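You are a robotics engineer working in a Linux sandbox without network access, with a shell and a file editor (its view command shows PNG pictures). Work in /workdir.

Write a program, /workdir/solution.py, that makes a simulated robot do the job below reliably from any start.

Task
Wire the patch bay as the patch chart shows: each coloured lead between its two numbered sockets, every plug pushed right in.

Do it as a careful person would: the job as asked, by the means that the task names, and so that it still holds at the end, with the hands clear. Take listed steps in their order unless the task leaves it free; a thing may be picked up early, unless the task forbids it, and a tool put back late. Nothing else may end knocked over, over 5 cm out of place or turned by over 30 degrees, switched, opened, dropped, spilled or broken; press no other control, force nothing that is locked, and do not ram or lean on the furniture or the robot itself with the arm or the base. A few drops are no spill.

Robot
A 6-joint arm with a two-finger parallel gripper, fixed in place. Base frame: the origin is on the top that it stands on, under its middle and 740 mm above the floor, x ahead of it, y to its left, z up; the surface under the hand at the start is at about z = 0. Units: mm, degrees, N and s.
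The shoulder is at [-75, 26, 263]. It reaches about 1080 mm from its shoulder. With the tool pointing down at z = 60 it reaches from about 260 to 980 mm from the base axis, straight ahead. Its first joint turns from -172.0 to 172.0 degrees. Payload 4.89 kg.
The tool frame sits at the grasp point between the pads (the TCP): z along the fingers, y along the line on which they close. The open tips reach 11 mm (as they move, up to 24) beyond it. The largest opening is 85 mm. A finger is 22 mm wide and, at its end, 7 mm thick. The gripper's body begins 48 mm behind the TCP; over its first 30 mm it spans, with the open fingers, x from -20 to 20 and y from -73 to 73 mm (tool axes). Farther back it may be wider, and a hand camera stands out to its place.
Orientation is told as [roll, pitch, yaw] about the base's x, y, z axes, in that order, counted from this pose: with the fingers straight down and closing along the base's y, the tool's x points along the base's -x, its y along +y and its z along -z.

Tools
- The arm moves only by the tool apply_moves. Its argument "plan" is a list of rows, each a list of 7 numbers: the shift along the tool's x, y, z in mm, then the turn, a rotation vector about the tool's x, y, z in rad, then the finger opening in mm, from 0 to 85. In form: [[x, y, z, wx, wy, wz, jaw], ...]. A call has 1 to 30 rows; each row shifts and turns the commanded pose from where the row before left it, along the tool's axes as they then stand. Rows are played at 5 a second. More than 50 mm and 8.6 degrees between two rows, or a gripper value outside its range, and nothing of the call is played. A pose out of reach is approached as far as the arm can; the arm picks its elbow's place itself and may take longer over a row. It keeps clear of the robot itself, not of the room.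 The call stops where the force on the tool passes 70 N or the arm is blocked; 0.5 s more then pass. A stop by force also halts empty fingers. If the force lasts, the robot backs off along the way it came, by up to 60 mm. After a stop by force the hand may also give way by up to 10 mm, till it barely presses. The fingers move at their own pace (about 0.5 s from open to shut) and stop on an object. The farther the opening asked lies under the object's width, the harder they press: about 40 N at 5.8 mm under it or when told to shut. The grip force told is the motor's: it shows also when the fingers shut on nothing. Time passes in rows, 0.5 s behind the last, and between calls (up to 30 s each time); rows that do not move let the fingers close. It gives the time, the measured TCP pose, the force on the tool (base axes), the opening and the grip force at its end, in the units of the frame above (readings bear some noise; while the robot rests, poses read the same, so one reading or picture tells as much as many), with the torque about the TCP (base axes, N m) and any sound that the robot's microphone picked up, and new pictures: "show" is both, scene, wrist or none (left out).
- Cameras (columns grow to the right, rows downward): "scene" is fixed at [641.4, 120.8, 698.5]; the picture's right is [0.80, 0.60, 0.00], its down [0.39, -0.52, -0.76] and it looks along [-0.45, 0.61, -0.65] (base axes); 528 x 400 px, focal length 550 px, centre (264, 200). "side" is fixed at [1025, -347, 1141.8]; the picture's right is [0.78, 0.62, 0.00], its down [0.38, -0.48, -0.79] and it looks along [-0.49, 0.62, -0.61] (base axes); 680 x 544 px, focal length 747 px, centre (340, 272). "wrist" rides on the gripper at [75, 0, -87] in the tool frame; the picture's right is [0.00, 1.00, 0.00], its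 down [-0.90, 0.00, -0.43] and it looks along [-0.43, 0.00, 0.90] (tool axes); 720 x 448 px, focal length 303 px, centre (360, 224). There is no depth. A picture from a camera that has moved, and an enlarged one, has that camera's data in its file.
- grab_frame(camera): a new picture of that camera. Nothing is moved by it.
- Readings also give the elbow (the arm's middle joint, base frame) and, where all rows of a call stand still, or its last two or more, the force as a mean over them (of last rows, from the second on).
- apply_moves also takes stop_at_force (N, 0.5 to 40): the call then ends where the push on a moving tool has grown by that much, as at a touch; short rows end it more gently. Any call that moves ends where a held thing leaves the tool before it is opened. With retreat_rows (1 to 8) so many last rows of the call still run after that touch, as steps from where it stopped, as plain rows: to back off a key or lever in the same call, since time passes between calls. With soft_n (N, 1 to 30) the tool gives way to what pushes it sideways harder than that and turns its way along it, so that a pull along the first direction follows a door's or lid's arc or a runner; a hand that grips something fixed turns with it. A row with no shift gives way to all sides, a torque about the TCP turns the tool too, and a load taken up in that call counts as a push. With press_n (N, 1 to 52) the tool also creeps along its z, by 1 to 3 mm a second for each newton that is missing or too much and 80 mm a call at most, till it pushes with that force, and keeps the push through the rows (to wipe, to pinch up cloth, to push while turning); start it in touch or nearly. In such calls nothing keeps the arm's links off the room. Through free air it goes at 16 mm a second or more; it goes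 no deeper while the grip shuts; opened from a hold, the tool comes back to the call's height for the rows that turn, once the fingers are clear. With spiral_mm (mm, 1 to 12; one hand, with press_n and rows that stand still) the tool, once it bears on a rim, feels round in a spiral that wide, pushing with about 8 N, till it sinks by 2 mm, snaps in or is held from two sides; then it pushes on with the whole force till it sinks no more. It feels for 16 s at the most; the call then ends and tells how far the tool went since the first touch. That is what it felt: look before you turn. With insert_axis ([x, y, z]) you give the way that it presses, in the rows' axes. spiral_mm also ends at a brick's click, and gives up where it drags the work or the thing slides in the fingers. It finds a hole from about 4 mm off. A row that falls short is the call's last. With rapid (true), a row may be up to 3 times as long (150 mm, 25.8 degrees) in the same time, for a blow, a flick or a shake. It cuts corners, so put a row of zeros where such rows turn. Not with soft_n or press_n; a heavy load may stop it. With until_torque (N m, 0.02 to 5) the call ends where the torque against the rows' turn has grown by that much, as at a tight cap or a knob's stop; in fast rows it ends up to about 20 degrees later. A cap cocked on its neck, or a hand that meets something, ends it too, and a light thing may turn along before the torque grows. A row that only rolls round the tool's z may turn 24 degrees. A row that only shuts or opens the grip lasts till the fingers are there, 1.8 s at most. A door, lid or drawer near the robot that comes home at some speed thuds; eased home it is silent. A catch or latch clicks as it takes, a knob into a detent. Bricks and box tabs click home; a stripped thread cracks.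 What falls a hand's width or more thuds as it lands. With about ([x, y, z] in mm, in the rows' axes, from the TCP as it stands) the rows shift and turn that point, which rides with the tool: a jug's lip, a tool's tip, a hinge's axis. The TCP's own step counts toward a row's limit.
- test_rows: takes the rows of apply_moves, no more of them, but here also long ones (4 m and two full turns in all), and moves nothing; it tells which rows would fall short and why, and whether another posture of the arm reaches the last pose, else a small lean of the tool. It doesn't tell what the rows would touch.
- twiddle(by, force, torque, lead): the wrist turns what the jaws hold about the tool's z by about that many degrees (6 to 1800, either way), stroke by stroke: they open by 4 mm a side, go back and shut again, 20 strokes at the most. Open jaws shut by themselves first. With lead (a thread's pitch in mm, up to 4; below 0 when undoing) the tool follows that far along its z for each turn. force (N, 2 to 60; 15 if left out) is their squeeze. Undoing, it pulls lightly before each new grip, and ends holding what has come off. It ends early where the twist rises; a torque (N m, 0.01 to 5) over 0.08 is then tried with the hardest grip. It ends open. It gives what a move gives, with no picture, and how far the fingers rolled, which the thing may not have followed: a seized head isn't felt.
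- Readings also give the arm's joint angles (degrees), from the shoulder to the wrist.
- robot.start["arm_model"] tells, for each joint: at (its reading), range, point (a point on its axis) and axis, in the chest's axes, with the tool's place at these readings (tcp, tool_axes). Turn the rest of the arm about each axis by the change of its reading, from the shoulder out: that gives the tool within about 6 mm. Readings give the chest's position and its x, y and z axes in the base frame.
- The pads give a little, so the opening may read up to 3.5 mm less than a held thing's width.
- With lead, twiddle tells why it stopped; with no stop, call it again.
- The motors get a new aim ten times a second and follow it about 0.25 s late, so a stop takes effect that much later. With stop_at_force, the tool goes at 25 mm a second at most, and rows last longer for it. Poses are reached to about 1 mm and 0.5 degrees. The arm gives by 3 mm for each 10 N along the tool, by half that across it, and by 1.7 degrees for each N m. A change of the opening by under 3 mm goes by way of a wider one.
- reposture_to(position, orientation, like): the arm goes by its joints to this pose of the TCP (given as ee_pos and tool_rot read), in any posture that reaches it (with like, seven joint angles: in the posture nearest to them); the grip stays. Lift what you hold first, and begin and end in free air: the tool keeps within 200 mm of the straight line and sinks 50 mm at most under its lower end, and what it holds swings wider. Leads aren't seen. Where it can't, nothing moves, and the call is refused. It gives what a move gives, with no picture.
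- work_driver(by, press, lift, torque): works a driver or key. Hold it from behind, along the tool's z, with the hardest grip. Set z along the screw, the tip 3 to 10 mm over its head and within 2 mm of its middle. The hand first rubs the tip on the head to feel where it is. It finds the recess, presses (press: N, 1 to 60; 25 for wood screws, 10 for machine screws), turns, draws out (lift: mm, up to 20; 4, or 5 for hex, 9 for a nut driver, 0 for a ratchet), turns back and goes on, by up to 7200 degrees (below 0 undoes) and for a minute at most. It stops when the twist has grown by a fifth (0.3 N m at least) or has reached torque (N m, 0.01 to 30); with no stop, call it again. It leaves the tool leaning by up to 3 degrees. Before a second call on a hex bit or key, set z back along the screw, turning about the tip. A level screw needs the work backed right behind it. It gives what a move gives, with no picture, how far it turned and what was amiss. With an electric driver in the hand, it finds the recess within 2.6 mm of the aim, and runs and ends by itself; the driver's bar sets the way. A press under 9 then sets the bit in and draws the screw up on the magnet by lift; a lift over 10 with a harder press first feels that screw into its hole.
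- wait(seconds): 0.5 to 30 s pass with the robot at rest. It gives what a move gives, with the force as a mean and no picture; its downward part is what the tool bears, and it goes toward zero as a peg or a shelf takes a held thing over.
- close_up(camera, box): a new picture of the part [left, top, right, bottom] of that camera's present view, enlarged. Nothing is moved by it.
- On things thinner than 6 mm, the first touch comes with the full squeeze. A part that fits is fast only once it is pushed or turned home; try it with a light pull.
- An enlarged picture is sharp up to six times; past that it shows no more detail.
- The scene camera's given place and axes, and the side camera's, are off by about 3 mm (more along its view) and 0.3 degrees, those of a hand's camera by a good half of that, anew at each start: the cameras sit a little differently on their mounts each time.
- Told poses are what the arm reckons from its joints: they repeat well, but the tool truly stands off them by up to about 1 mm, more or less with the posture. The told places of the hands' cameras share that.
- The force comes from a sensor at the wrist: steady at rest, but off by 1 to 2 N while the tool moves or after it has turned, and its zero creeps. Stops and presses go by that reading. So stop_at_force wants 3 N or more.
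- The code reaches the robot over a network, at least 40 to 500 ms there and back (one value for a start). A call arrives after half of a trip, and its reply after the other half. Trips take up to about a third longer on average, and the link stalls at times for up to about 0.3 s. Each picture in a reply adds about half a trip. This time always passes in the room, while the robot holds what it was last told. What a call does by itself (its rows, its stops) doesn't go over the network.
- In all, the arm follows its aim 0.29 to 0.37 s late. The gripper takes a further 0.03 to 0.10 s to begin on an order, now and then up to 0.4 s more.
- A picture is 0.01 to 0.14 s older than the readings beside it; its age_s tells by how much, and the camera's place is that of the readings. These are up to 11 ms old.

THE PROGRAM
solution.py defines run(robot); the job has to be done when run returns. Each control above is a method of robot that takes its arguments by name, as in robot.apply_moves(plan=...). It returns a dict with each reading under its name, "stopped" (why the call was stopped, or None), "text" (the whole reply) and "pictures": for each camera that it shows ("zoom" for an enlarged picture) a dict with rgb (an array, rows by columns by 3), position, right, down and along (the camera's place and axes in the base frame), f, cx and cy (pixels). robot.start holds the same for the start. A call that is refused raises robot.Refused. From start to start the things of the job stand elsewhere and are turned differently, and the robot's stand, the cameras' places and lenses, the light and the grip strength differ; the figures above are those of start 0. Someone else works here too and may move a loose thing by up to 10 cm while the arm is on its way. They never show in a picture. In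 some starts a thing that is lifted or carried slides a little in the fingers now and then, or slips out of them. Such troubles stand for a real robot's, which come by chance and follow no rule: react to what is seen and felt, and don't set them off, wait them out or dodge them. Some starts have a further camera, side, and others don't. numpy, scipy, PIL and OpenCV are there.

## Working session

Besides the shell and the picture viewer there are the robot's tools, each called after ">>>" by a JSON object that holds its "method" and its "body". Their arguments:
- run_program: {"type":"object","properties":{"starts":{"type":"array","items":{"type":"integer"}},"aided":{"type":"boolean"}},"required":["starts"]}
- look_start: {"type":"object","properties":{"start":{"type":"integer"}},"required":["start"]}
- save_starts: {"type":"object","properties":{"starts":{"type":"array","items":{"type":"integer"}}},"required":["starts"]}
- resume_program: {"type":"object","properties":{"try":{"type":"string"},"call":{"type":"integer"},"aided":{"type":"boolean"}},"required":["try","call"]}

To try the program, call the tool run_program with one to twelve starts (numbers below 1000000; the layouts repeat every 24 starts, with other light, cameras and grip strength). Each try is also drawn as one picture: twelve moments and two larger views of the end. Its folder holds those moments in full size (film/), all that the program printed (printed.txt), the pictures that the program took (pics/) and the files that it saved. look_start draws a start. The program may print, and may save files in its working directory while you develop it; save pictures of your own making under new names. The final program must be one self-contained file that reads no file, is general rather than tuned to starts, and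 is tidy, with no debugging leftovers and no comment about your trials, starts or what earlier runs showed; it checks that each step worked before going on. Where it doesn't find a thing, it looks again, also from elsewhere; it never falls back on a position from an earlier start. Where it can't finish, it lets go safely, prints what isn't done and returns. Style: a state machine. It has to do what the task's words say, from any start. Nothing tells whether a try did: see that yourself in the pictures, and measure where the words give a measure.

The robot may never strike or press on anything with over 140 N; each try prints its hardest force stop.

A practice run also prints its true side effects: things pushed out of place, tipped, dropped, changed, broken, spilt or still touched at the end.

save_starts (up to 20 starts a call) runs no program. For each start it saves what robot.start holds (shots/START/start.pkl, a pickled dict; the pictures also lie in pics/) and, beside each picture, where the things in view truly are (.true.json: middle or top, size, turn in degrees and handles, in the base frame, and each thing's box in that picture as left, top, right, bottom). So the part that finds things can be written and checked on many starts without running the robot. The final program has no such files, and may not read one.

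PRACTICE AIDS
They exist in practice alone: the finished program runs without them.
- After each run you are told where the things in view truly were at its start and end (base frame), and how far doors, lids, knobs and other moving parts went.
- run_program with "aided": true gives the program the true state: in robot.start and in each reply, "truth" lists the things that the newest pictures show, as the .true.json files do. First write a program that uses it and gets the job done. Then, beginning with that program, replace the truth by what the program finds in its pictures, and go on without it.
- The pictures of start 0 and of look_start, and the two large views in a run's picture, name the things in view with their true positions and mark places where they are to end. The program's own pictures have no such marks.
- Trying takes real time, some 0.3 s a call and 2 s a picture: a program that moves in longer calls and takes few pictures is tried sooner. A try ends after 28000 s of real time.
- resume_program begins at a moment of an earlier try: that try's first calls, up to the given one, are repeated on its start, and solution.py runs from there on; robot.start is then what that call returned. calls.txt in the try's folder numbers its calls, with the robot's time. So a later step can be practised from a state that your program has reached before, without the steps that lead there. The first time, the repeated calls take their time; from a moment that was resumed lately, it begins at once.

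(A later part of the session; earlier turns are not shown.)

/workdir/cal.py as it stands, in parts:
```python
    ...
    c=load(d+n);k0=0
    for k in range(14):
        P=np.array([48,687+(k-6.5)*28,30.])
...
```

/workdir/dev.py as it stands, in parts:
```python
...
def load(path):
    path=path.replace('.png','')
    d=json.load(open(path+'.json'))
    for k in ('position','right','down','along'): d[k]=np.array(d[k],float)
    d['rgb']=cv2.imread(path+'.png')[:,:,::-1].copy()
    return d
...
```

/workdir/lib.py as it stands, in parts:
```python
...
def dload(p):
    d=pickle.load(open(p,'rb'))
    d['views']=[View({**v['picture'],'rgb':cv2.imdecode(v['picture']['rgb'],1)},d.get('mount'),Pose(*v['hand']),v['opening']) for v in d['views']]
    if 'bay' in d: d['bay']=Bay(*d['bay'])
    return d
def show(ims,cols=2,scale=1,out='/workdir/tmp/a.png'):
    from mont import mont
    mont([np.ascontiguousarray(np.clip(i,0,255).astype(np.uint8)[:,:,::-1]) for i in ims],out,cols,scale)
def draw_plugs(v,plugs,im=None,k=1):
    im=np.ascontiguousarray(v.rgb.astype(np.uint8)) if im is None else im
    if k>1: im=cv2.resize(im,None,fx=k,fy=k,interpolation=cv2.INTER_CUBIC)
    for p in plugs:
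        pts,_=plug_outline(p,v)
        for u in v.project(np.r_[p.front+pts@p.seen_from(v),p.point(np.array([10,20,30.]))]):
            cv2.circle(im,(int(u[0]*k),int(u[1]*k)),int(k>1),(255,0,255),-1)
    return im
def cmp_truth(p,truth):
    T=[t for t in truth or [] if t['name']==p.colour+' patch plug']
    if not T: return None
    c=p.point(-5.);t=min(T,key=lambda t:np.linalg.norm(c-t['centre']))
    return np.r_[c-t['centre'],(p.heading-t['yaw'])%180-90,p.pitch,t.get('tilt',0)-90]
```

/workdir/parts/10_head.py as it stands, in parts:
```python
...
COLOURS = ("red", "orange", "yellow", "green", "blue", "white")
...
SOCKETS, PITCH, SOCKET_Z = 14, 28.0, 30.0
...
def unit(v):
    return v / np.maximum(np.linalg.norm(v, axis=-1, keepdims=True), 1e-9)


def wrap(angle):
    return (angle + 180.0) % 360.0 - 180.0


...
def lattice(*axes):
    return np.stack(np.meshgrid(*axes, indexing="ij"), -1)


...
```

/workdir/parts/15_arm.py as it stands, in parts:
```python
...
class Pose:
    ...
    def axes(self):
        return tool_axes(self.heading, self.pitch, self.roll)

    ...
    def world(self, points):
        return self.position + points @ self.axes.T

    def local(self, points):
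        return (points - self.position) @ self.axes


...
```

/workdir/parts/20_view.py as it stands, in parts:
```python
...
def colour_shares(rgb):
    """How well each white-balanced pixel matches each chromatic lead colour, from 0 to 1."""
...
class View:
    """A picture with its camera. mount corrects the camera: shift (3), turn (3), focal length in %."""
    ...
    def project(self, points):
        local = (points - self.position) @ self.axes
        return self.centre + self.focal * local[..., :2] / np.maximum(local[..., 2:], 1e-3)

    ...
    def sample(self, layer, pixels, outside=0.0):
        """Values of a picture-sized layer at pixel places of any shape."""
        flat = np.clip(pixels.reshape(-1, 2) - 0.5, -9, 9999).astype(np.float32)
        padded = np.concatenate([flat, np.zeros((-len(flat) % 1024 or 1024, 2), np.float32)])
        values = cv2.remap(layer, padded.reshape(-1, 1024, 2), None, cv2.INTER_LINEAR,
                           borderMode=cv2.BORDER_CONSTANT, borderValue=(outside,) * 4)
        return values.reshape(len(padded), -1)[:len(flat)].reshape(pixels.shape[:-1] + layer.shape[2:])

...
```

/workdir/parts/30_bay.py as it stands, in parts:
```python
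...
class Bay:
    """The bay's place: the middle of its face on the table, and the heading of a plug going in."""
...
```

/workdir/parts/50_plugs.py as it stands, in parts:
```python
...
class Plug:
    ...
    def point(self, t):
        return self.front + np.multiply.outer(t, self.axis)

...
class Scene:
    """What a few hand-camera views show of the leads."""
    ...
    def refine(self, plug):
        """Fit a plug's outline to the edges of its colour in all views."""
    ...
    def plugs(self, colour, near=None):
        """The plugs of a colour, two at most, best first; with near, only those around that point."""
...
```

View /workdir/tmp/a.png

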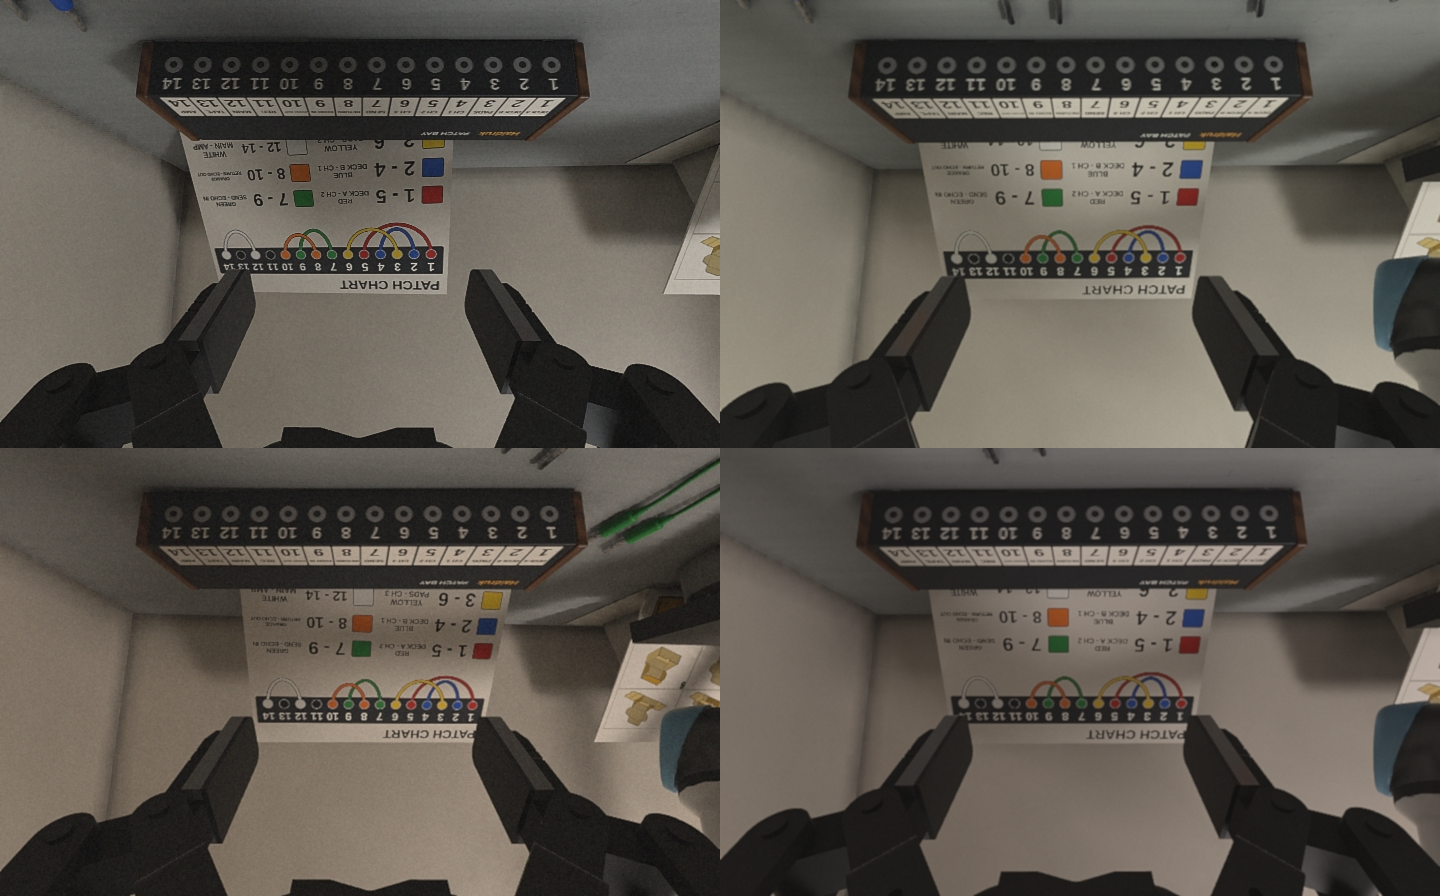

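View /workdir/start0/pics/000_side.png

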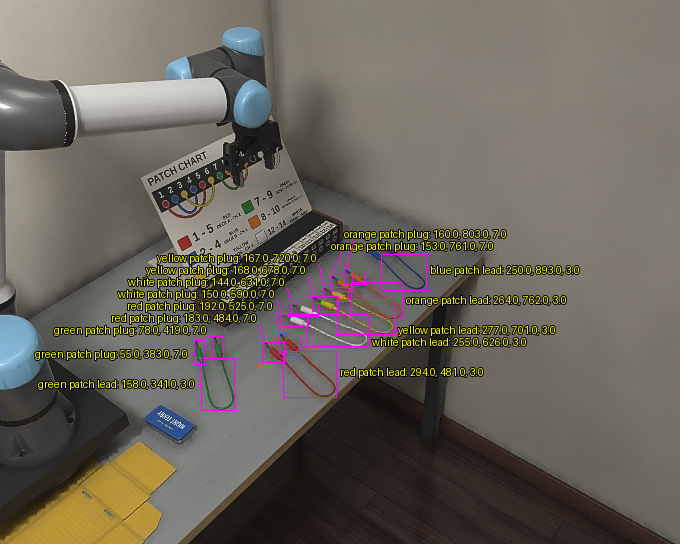

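```bash
cd /workdir && cat > parts/40_chart.py <<'E'
# ---------------------------------------------------------------- the chart

def colour_spots(view):
    """Roundish patches of the chromatic lead colours, as rows of (column, row, radius)."""
    spots = []
    for shares in colour_shares(view.balanced).values():
        mask = (cv2.resize(shares * view.clear, None, fx=2, fy=2) > 0.5).astype(np.uint8)
        depth = cv2.GaussianBlur(cv2.distanceTransform(mask, cv2.DIST_L2, 5), (0, 0), 1.5)
        peaks = (depth >= cv2.dilate(depth, np.ones((17, 17), np.uint8))) & (depth > 3)
        spots += [((u + 0.5) / 2, (v + 0.5) / 2, depth[v, u] / 2 + 0.7) for v, u in np.argwhere(peaks)]
    return np.array(sorted(spots, key=lambda spot: -spot[2])[:90]).reshape(-1, 3)


def dot_rows(spots):
    """Sets of like-sized spots that lie on one line, the largest sets first."""
    rows = set()
    for a, b in itertools.combinations(spots, 2):
        size, along = (a[2] + b[2]) / 2, unit(b[:2] - a[:2])
        offsets = spots[:, :2] - (a[:2] + b[:2]) / 2
        on_line = (abs(offsets @ (along[::-1] * [1, -1])) < 0.45 * size) & (abs(offsets @ along) < 30 * size)
        members = np.flatnonzero(on_line & (abs(np.log(spots[:, 2] / size)) < 0.3))
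        if len(members) >= 7:
            rows.add(tuple(members))
    return [spots[list(row)] for row in sorted(rows, key=len, reverse=True)[:12]]


def read_dot_row(view, dots, rightward):
    """What each socket's dot shows (a colour or None), if these dots lie on the chart's dark band."""
    centre = dots[:, :2].mean(0)
    along = np.linalg.svd(dots[:, :2] - centre)[2][0]
    along = along * np.sign(along @ rightward)
    upward = along[::-1] * [1, -1]
    places = np.sort((dots[:, :2] - centre) @ along)
    spacing = np.median(np.diff(places))
    if spacing < 5:
        return None

    # The band ends where the strip above the dots, which holds the numbers, turns to paper.
    steps = np.linspace(-15, 15, 601) * spacing
    strip = view.sample(view.grey, centre + lattice(steps, np.linspace(0.3, 1.0, 12) * spacing) @ [along, upward])
    between = (steps > places[0]) & (steps < places[-1])
    ink = np.median(strip.min(1)[between])
    below = centre + lattice(steps[between], np.linspace(-2.5, -0.8, 12) * spacing) @ [along, upward]
    paper = np.percentile(view.sample(view.grey, below), 80)
    bright = steps[strip.min(1) > 0.6 * ink + 0.4 * paper]
    if paper < 1.5 * ink or not (bright < places[0]).any() or not (bright > places[-1]).any():
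        return None
    left, right = bright[bright < places[0]].max(), bright[bright > places[-1]].min()

    # The dots divide the band evenly; the one unknown is how much the perspective skews that.
    shares, skews = (np.arange(SOCKETS) + 0.5 + BAND_MARGIN) / (SOCKETS + 2 * BAND_MARGIN), np.exp(np.linspace(-0.5, 0.5, 201))
    layouts = left + (right - left) * shares / (shares + skews[:, None] * (1 - shares))
    misfit = abs(layouts[:, None, :] - places[:, None]).min(2).mean(1)
    if misfit.min() > 0.12 * spacing:
        return None
    patch = lattice([-0.1, 0, 0.1], [-0.1, 0, 0.1]).reshape(-1, 2) * spacing
    rgb = view.sample(view.balanced, centre + layouts[misfit.argmin(), :, None, None] * along + patch).mean(1)
    votes = {name: shares[0] for name, shares in colour_shares(rgb[None]).items()}
    votes["white"] = 0.6 * (rgb.min(1) > 0.55 * ink + 0.45 * paper)
    votes[None] = np.full(SOCKETS, 0.4)
    return [max(votes, key=lambda name: votes[name][k]) for k in range(SOCKETS)]


def read_chart(view, bay):
    """The two socket numbers of each colour, or None if the view does not show them beyond doubt."""
    rightward = (bay.axes[:, 0] @ view.axes)[:2]
    for dots in dot_rows(colour_spots(view)):
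        shown = read_dot_row(view, dots, rightward)
        if shown and all(shown.count(colour) == 2 for colour in COLOURS):
            return {colour: [k + 1 for k in range(SOCKETS) if shown[k] == colour] for colour in COLOURS}
    return None


E
sed -i 's/^LABEL_HALF_WIDTH, LABEL_BACK.*/&\nBAND_MARGIN = 0.15  # on the chart: the dark band beyond its outer cells, in cell widths/' parts/10_head.py
cat > t2.py <<'E'
from lib import *
for r in sorted(glob.glob('runs/008*')):
    d=dload(f'{r}/d002_chart.pkl');v=d['views'][0];t=time.time();print(read_chart(v,d['bay']),time.time()-t)
    rw=(d['bay'].axes[:,0]@v.axes)[:2]
    dots=dot_rows(colour_spots(v))[0];print(len(dots),dots[np.argsort(-dots[:,0])].T)
ok=0;n=0
for k in range(32):
    s=pickle.load(open(f'shots/{k}/start.pkl','rb'))
    out=[]
    for c in ('scene','side'):
        if c not in s['pictures']: continue
        v=View(s['pictures'][c])
        b=Bay(0,0,180 if s['ee_pos'][1]>300 else 90)
        w=read_chart(v,b); out.append(None if w is None else ''.join(str(x) for c in w for x in w[c]))
    print(k,out,end=' ')
E
python3 t2.py
```

```text
{'red': [1, 5], 'orange': [8, 10], 'yellow': [3, 6], 'green': [7, 9], 'blue': [2, 4], 'white': [12, 14]} 0.16889142990112305
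11 [[431.25 413.75 397.25 380.75 364.25 347.75 332.25 331.75 316.25 300.75 285.25]
 [254.25 254.25 254.25 254.25 254.25 254.25 254.75 254.75 254.75 254.75 254.75]
 [  3.61   4.01   3.6    3.83   3.47   3.4    2.91   2.91   3.48   2.95   3.42]]
None 0.1322648525238037
11 [[474.75 474.75 474.25 474.25 473.75 473.75 473.25 473.25 472.75 472.75 322.75]
 [144.75 145.25 145.25 144.75 145.25 144.75 145.25 144.75 145.25 144.75 258.25]
 [  4.81   4.81   4.81   4.81   4.81   4.81   4.81   4.81   4.81   4.81   2.98]]
None 0.1425793170928955
10 [[472.25 457.25 442.25 426.75 411.25 395.75 380.25 364.25 348.75 332.75]
 [257.75 257.25 257.25 257.25 257.25 256.75 256.75 256.75 256.25 256.25]
 [  3.05   3.75   3.37   3.88   3.16   3.24   2.57   3.2    2.51   3.35]]
None 0.1363229751586914
16 [[478.25 478.25 477.75 477.75 477.25 477.25 476.75 476.75 476.25 476.25 475.75 475.75 475.25 475.25 473.75 469.75]
 [145.75 145.25 145.25 145.75 145.75 145.25 145.25 145.75 145.25 145.75 145.75 145.25 145.25 145.75 170.25 196.75]
 [  5.81   5.81   5.81   5.81   5.81   5.81   5.81   5.81   5.81   5.81   5.81   5.81   5.81   5.81   8.78   8.3 ]]
0 [None, None] 1 [None, None] 2 [None, None] 3 [None, None] 4 ['158103679241214', None] 5 [None, None] 6 [None, None] 7 [None, None] 8 ['158103679241214', '158103679241214'] 9 [None, None] 10 [None, None] 11 [None, None] 12 [None, None] 13 [None, '158103679241214'] 14 [None, None] 15 [None, None] 16 [None, None] 17 [None, None] 18 [None, None] 19 [None, None] 20 [None, None] 21 ['158103679241214', None] 22 [None, None] 23 [None, None] 24 ['158103679241214', None] 25 [None, None] 26 [None, None] 27 [None, '158103679241214'] 28 [None, None] 29 [None, None] 30 [None, None] 31 [None, None] 
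```

```bash
cd /workdir && python3 - <<'E'
s=open('parts/40_chart.py').read()
s=s.replace('''        spots += [((u + 0.5) / 2, (v + 0.5) / 2, depth[v, u] / 2 + 0.7) for v, u in np.argwhere(peaks)]
''','''        for u, v in cv2.connectedComponentsWithStats(cv2.dilate(peaks.astype(np.uint8), np.ones((7, 7), np.uint8)))[3][1:]:
            spots.append(((u + 0.5) / 2, (v + 0.5) / 2, depth[round(v), round(u)] / 2 + 1.0))
''').replace("& (depth > 3)","& (depth > 2)")
open('parts/40_chart.py','w').write(s)
E
cat > t3.py <<'E'
from lib import *
src=open('parts/40_chart.py').read().replace("    if misfit.min() > 0.12","    print('   n',len(dots),'sp %.1f ink %.0f paper %.0f'%(spacing,ink,paper),'left %.2f right %.2f'%((places[0]-left)/(places[1]-places[0]),(right-places[-1])/spacing),'mis %.3f skew %.2f'%(misfit.min()/spacing,skews[misfit.argmin()]))\n    if misfit.min() > 0.12")
exec(src)
exec(open('t2.py').read().replace('from lib import *','').replace(";print(len(dots),dots[np.argsort(-dots[:,0])].T)","").replace("end=' '","").replace('range(32)','range(14)'))
E
python3 t3.py
```

```text
   n 10 sp 16.5 ink 36 paper 121 left 0.70 right 4.11 mis 0.017 skew 0.89
{'red': [1, 5], 'orange': [8, 10], 'yellow': [3, 6], 'green': [7, 9], 'blue': [2, 4], 'white': [12, 14]} 0.13955187797546387
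   n 10 sp 17.0 ink 36 paper 122 left 0.63 right 4.76 mis 0.010 skew 1.01
{'red': [1, 5], 'orange': [8, 10], 'yellow': [3, 6], 'green': [7, 9], 'blue': [2, 4], 'white': [12, 14]} 0.13404417037963867
   n 10 sp 15.5 ink 43 paper 136 left 2.16 right 4.96 mis 0.183 skew 1.45
   n 9 sp 15.5 ink 43 paper 135 left 3.12 right 4.95 mis 0.192 skew 1.48
   n 9 sp 15.5 ink 43 paper 136 left 2.14 right 4.93 mis 0.180 skew 0.89
   n 9 sp 15.5 ink 43 paper 138 left 2.17 right 5.99 mis 0.157 skew 1.48
   n 9 sp 15.5 ink 43 paper 136 left 2.15 right 4.92 mis 0.134 skew 1.45
   n 8 sp 15.5 ink 44 paper 139 left 2.17 right 6.98 mis 0.102 skew 1.47
   n 8 sp 15.5 ink 42 paper 135 left 4.04 right 4.95 mis 0.201 skew 0.67
   n 8 sp 15.5 ink 43 paper 136 left 2.13 right 4.93 mis 0.127 skew 1.45
   n 7 sp 15.5 ink 42 paper 135 left 5.03 right 4.95 mis 0.203 skew 1.15
   n 7 sp 15.8 ink 42 paper 134 left 2.03 right 4.86 mis 0.170 skew 0.67
None 0.1378946304321289
   n 10 sp 16.5 ink 32 paper 103 left 1.93 right 5.43 mis 0.189 skew 1.54
   n 9 sp 16.5 ink 31 paper 103 left 2.92 right 5.39 mis 0.190 skew 1.54
   n 9 sp 16.5 ink 33 paper 103 left 1.93 right 6.46 mis 0.177 skew 1.57
   n 9 sp 16.5 ink 32 paper 103 left 1.92 right 5.39 mis 0.145 skew 1.56
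   n 8 sp 16.5 ink 31 paper 103 left 3.92 right 5.39 mis 0.205 skew 1.54
   n 8 sp 16.5 ink 33 paper 104 left 1.94 right 7.48 mis 0.121 skew 1.57
   n 7 sp 16.5 ink 32 paper 103 left 3.93 right 6.46 mis 0.198 skew 1.54
None 0.1285076141357422
   n 8 sp 14.3 ink 33 paper 130 left 0.81 right 3.61 mis 0.060 skew 0.79
   n 7 sp 14.0 ink 33 paper 130 left 0.43 right 3.66 mis 0.059 skew 0.78
   n 7 sp 14.3 ink 33 paper 131 left 0.84 right 3.58 mis 0.064 skew 0.78
   n 7 sp 10.2 ink 34 paper 139 left 0.71 right 7.25 mis 0.043 skew 0.92
0 [None, None]
   n 8 sp 9.7 ink 27 paper 135 left 0.82 right 3.69 mis 0.054 skew 0.83
   n 10 sp 13.8 ink 28 paper 140 left 0.70 right 4.28 mis 0.063 skew 0.85
   n 9 sp 13.7 ink 28 paper 136 left 1.79 right 4.32 mis 0.062 skew 0.85
   n 9 sp 14.5 ink 28 paper 142 left 0.69 right 4.08 mis 0.054 skew 0.85
   n 8 sp 15.2 ink 28 paper 143 left 0.69 right 4.96 mis 0.131 skew 0.94
   n 8 sp 13.5 ink 28 paper 133 left 2.92 right 5.45 mis 0.164 skew 1.30
   n 7 sp 13.3 ink 28 paper 131 left 3.92 right 4.43 mis 0.056 skew 0.86
   n 7 sp 13.3 ink 28 paper 133 left 1.46 right 4.42 mis 0.060 skew 0.86
1 ['158103679241214', None]
   n 8 sp 17.7 ink 35 paper 156 left 0.89 right 3.55 mis 0.070 skew 0.77
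   n 7 sp 17.8 ink 35 paper 156 left 0.88 right 3.52 mis 0.070 skew 0.77
   n 7 sp 17.1 ink 35 paper 153 left 1.92 right 3.68 mis 0.047 skew 0.78
2 [None, None]
   n 10 sp 10.1 ink 36 paper 140 left 0.82 right 8.41 mis 0.227 skew 1.26
   n 9 sp 10.2 ink 36 paper 141 left 0.81 right 8.34 mis 0.222 skew 1.33
   n 9 sp 9.8 ink 36 paper 138 left 1.75 right 8.59 mis 0.231 skew 1.27
   n 9 sp 9.8 ink 36 paper 140 left 0.40 right 8.62 mis 0.234 skew 1.27
   n 8 sp 9.6 ink 36 paper 140 left 0.39 right 8.77 mis 0.244 skew 1.33
   n 8 sp 10.5 ink 36 paper 140 left 0.79 right 8.05 mis 0.188 skew 1.27
   n 8 sp 9.6 ink 37 paper 138 left 2.94 right 8.78 mis 0.241 skew 1.27
   n 7 sp 9.5 ink 37 paper 139 left 3.84 right 8.90 mis 0.240 skew 1.33
   n 7 sp 10.2 ink 35 paper 140 left 0.77 right 11.05 mis 0.174 skew 1.28
   n 7 sp 9.8 ink 36 paper 137 left 2.96 right 9.51 mis 0.226 skew 1.22
3 [None, None]
   n 10 sp 11.3 ink 24 paper 109 left 0.97 right 3.41 mis 0.085 skew 0.69
   n 7 sp 10.2 ink 24 paper 107 left 0.72 right 0.17 mis 0.063 skew 0.91
4 ['158103679241214', None]
   n 7 sp 11.0 ink 39 paper 129 left 1.33 right 4.00 mis 0.228 skew 0.76
5 [None, None]
6 [None, None]
7 [None, None]
   n 9 sp 11.7 ink 35 paper 151 left 0.99 right 3.33 mis 0.084 skew 0.71
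   n 10 sp 14.2 ink 33 paper 141 left 0.69 right 4.39 mis 0.050 skew 0.90
8 ['158103679241214', '158103679241214']
9 [None, None]
10 [None, None]
   n 9 sp 9.5 ink 30 paper 111 left 0.89 right 3.81 mis 0.047 skew 0.81
11 [None, '158103679241214']
12 [None, None]
   n 10 sp 11.2 ink 44 paper 178 left 0.72 right 4.16 mis 0.037 skew 0.87
13 [None, '158103679241214']
```

```bash
cd /workdir
cat > t2.py <<'E'
from lib import *
ims=[]
for r in sorted(glob.glob('runs/008*')):
    d=dload(f'{r}/d005_held.pkl'); ims+=[cv2.resize(v.rgb*1.4,(480,310)) for v in (d['views'][0],d['views'][2],d['views'][3])]
    print([v.rgb.shape for v in d['views']],d['mount'])
show(ims,3)
E
python3 t2.py
```

```text
[(448, 720, 3), (448, 720, 3), (448, 720, 3), (448, 720, 3)] [-0.98 -0.36  2.49 -0.12 -0.11  0.17 -0.34]
[(448, 720, 3), (448, 720, 3), (448, 720, 3), (448, 720, 3)] [ 0.21 -1.01  8.22  0.31  0.05  0.14 -0.11]
[(448, 720, 3), (448, 720, 3), (448, 720, 3), (448, 720, 3)] [-1.98  0.21  3.13 -0.02 -0.23 -0.13 -0.11]
[(448, 720, 3), (448, 720, 3), (448, 720, 3), (448, 720, 3)] [ 0.05  1.21  1.85  0.08  0.14 -0.04 -0.03]
```

View /workdir/tmp/a.png

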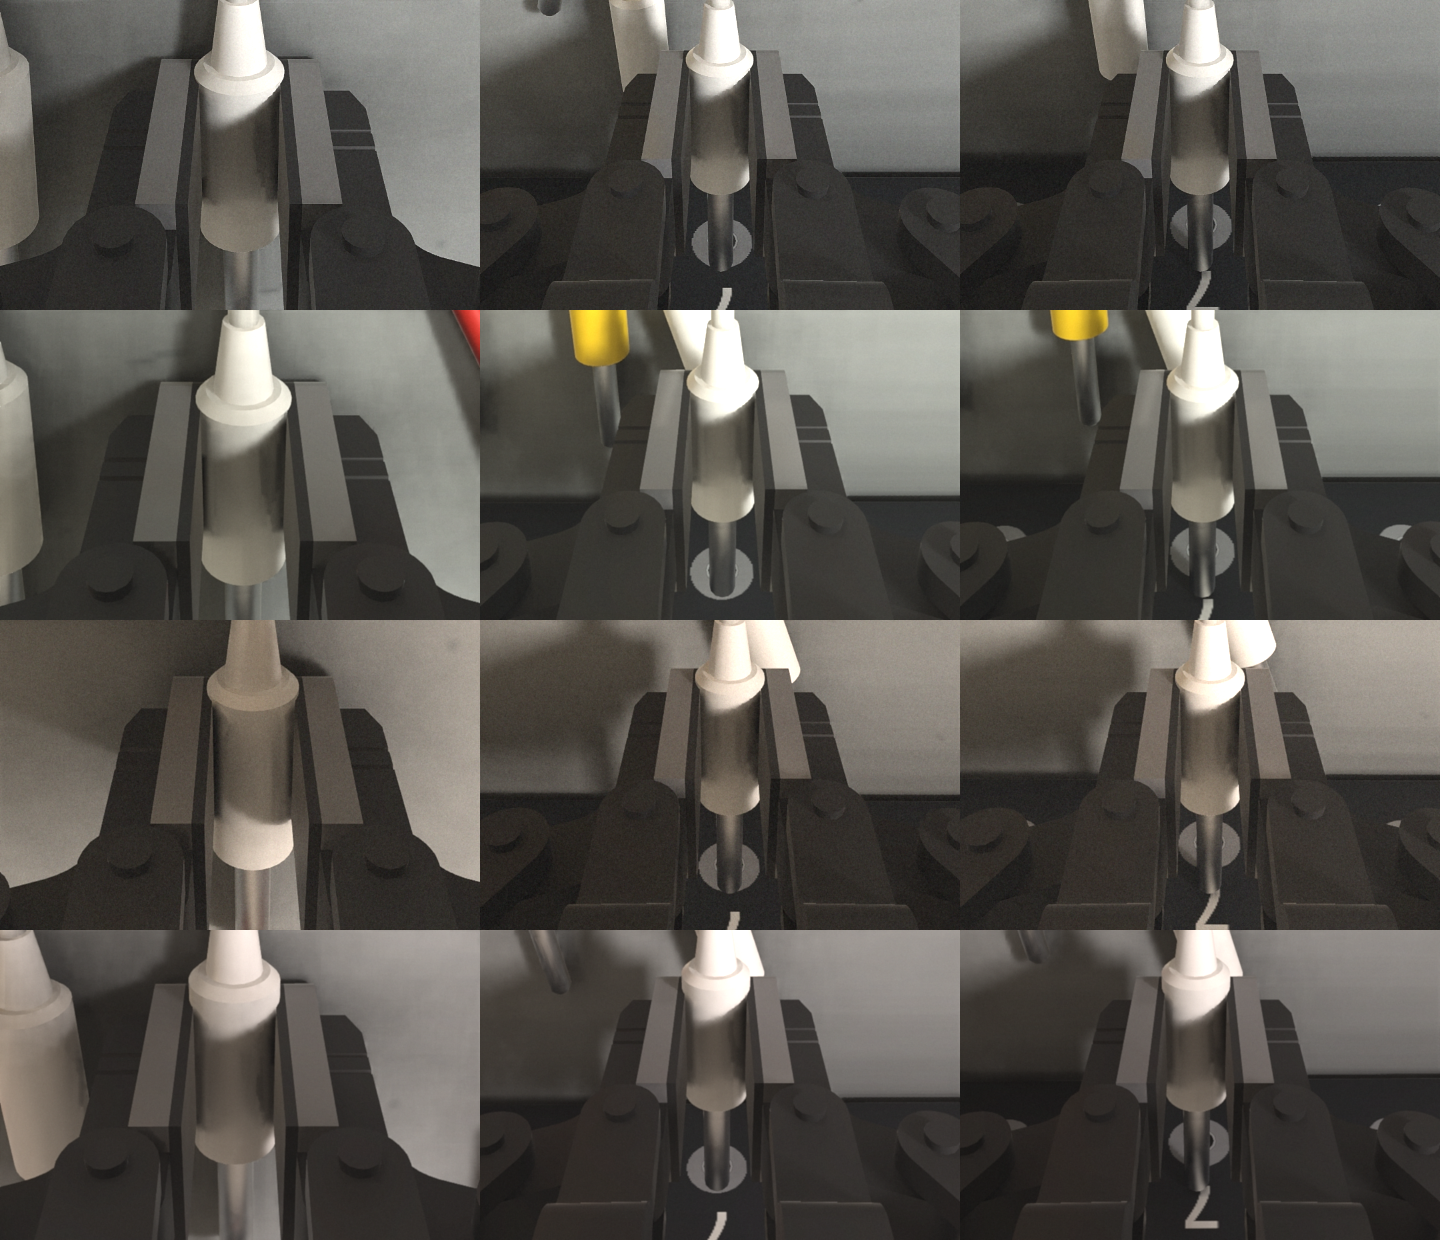

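```bash
cd /workdir && cat > t2.py <<'E'
from lib import *
ims=[]
for r in sorted(glob.glob('runs/008*')):
    c=dload(f'{r}/d004_close.pkl');b=c['bay']
    d=dload(f'{r}/d005_held.pkl');v=d['views'][0]
    S=Scene(c['views'],b);p=min(S.plugs('white',v.hand.position),key=lambda p:np.linalg.norm(p.middle-v.hand.position))
    print(r,'close',v.hand.local(p.front),p.front[2].round(2),round(p.pitch,1),cmp_truth(p,c['truth']))
    loc=v.hand.local(p.front)*[1,0,1]
    for k in (0,1,2,3):
        v=d['views'][k]
        q0=Plug('white',v.hand.world(loc),v.hand.heading,0.)
        q=Scene([v],b).refine(q0)
        print('   ',k,v.hand.local(q.front),b.local(q.point(30.)),round(wrap(q.heading-v.hand.heading),1),round(q.pitch,1),round(q.score,2))
        if k==1: ims.append(draw_plugs(v,[q])[:,240:480]);ims.append(draw_plugs(v,[q0])[:,240:480])
show(ims,4,1.5)
E
python3 t2.py
```

```text
runs/008_start1 close [-16.62   0.96  10.74] 14.33 6.8 [ 1.56 -1.    6.74  2.8   6.82  0.  ]
    0 [-10.25   1.85   9.05] [-69.7   95.04  10.75] 4.3 -10.1 0.0
    1 [-21.26   3.9   21.78] [-21.1    4.43  39.73] 6.3 1.6 0.0
    2 [-20.85   5.92  21.12] [-24.56   5.03  40.52] 9.0 1.9 0.0
    3 [-19.55   3.58  20.46] [-21.15  -0.74  40.39] 6.3 0.6 0.0
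runs/008_start10 close [-18.31   0.18  17.59] 7.48 -3.7 [-0.02 -0.76  0.8   0.46 -3.7  -2.  ]
    0 [-10.44   4.86  10.12] [-79.18  68.88   8.91] 7.6 -11.6 0.0
    1 [-24.2    1.3   31.17] [-15.13   1.6   27.27] 0.1 -4.5 0.12
    2 [-16.72   7.68  12.09] [-27.02  10.37  55.59] 10.8 13.4 0.0
    3 [-18.74   6.53  17.09] [-25.09   0.29  47.44] 9.1 6.5 0.0
runs/008_start15 close [-17.29   0.39  15.83] 8.44 1.4 [ 1.54  0.22  1.32 -0.49  1.45  0.  ]
    0 [-21.43   5.73  18.27] [-133.    136.45   16.63] 7.5 20.7 0.0
    1 [-16.9   -1.88  16.02] [-10.42   9.    41.19] -3.1 -6.5 0.0
    2 [-21.12   3.02  15.45] [-18.67   4.62  45.06] 3.3 -0.2 0.0
    3 [-19.07   0.41  17.15] [-15.03  -1.24  41.82] 0.8 -3.5 0.03
runs/008_start4 close [-14.82   2.23   9.64] 14.92 7.5 [-2.11 -3.12  7.27  2.95  7.46  0.  ]
    0 [-11.56   1.47   8.85] [-72.17 108.62  20.26] 3.0 8.7 0.0
    1 [-8.46  3.85  4.1 ] [-21.04  18.81  65.58] 7.0 15.1 0.0
    2 [  5.9   12.08 -13.96] [-35.68  40.34  94.05] 24.5 37.6 0.0
    3 [ 11.09   4.45 -15.67] [-19.42  50.95 105.77] 17.7 77.1 0.0
```

View /workdir/tmp/a.png

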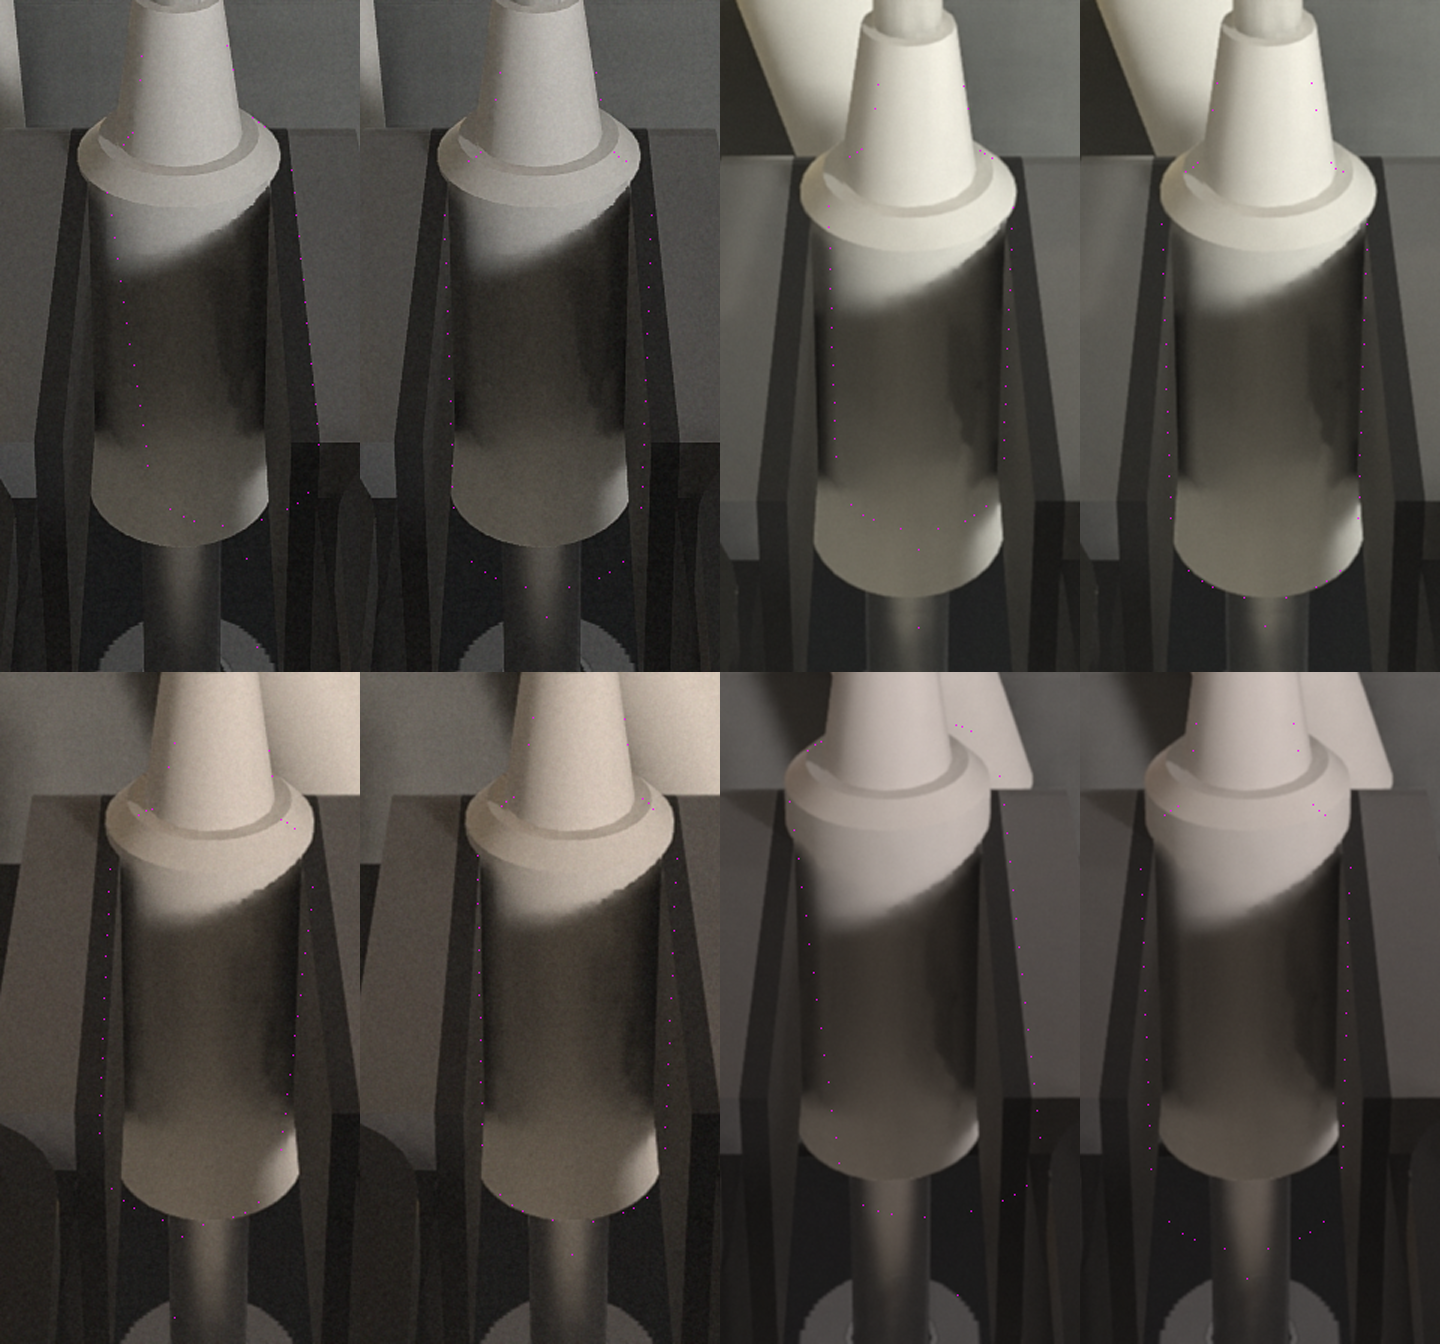

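```bash
cd /workdir && cat > t2.py <<'E'
from lib import *
ims=[]
for r in ['runs/008_start1','runs/008_start4']:
    c=dload(f'{r}/d004_close.pkl');b=c['bay']
    h=dload(f'{r}/d005_held.pkl')['views'][0].hand
    S=Scene(c['views'],b);p=min(S.plugs('white',h.position),key=lambda p:np.linalg.norm(p.middle-h.position))
    for v,L in zip(c['views'],S.layers):
        u=v.project(p.middle).astype(int)*4
        sl=np.s_[max(u[1]-180,0):u[1]+220,u[0]-120:u[0]+120]
        ims.append(draw_plugs(v,[p],k=4)[sl]);ims.append(cv2.resize(np.dstack([L['white']*255]*3),None,fx=4,fy=4)[sl])
show(ims,6,1)
E
python3 t2.py
```

```text
(no output)
```

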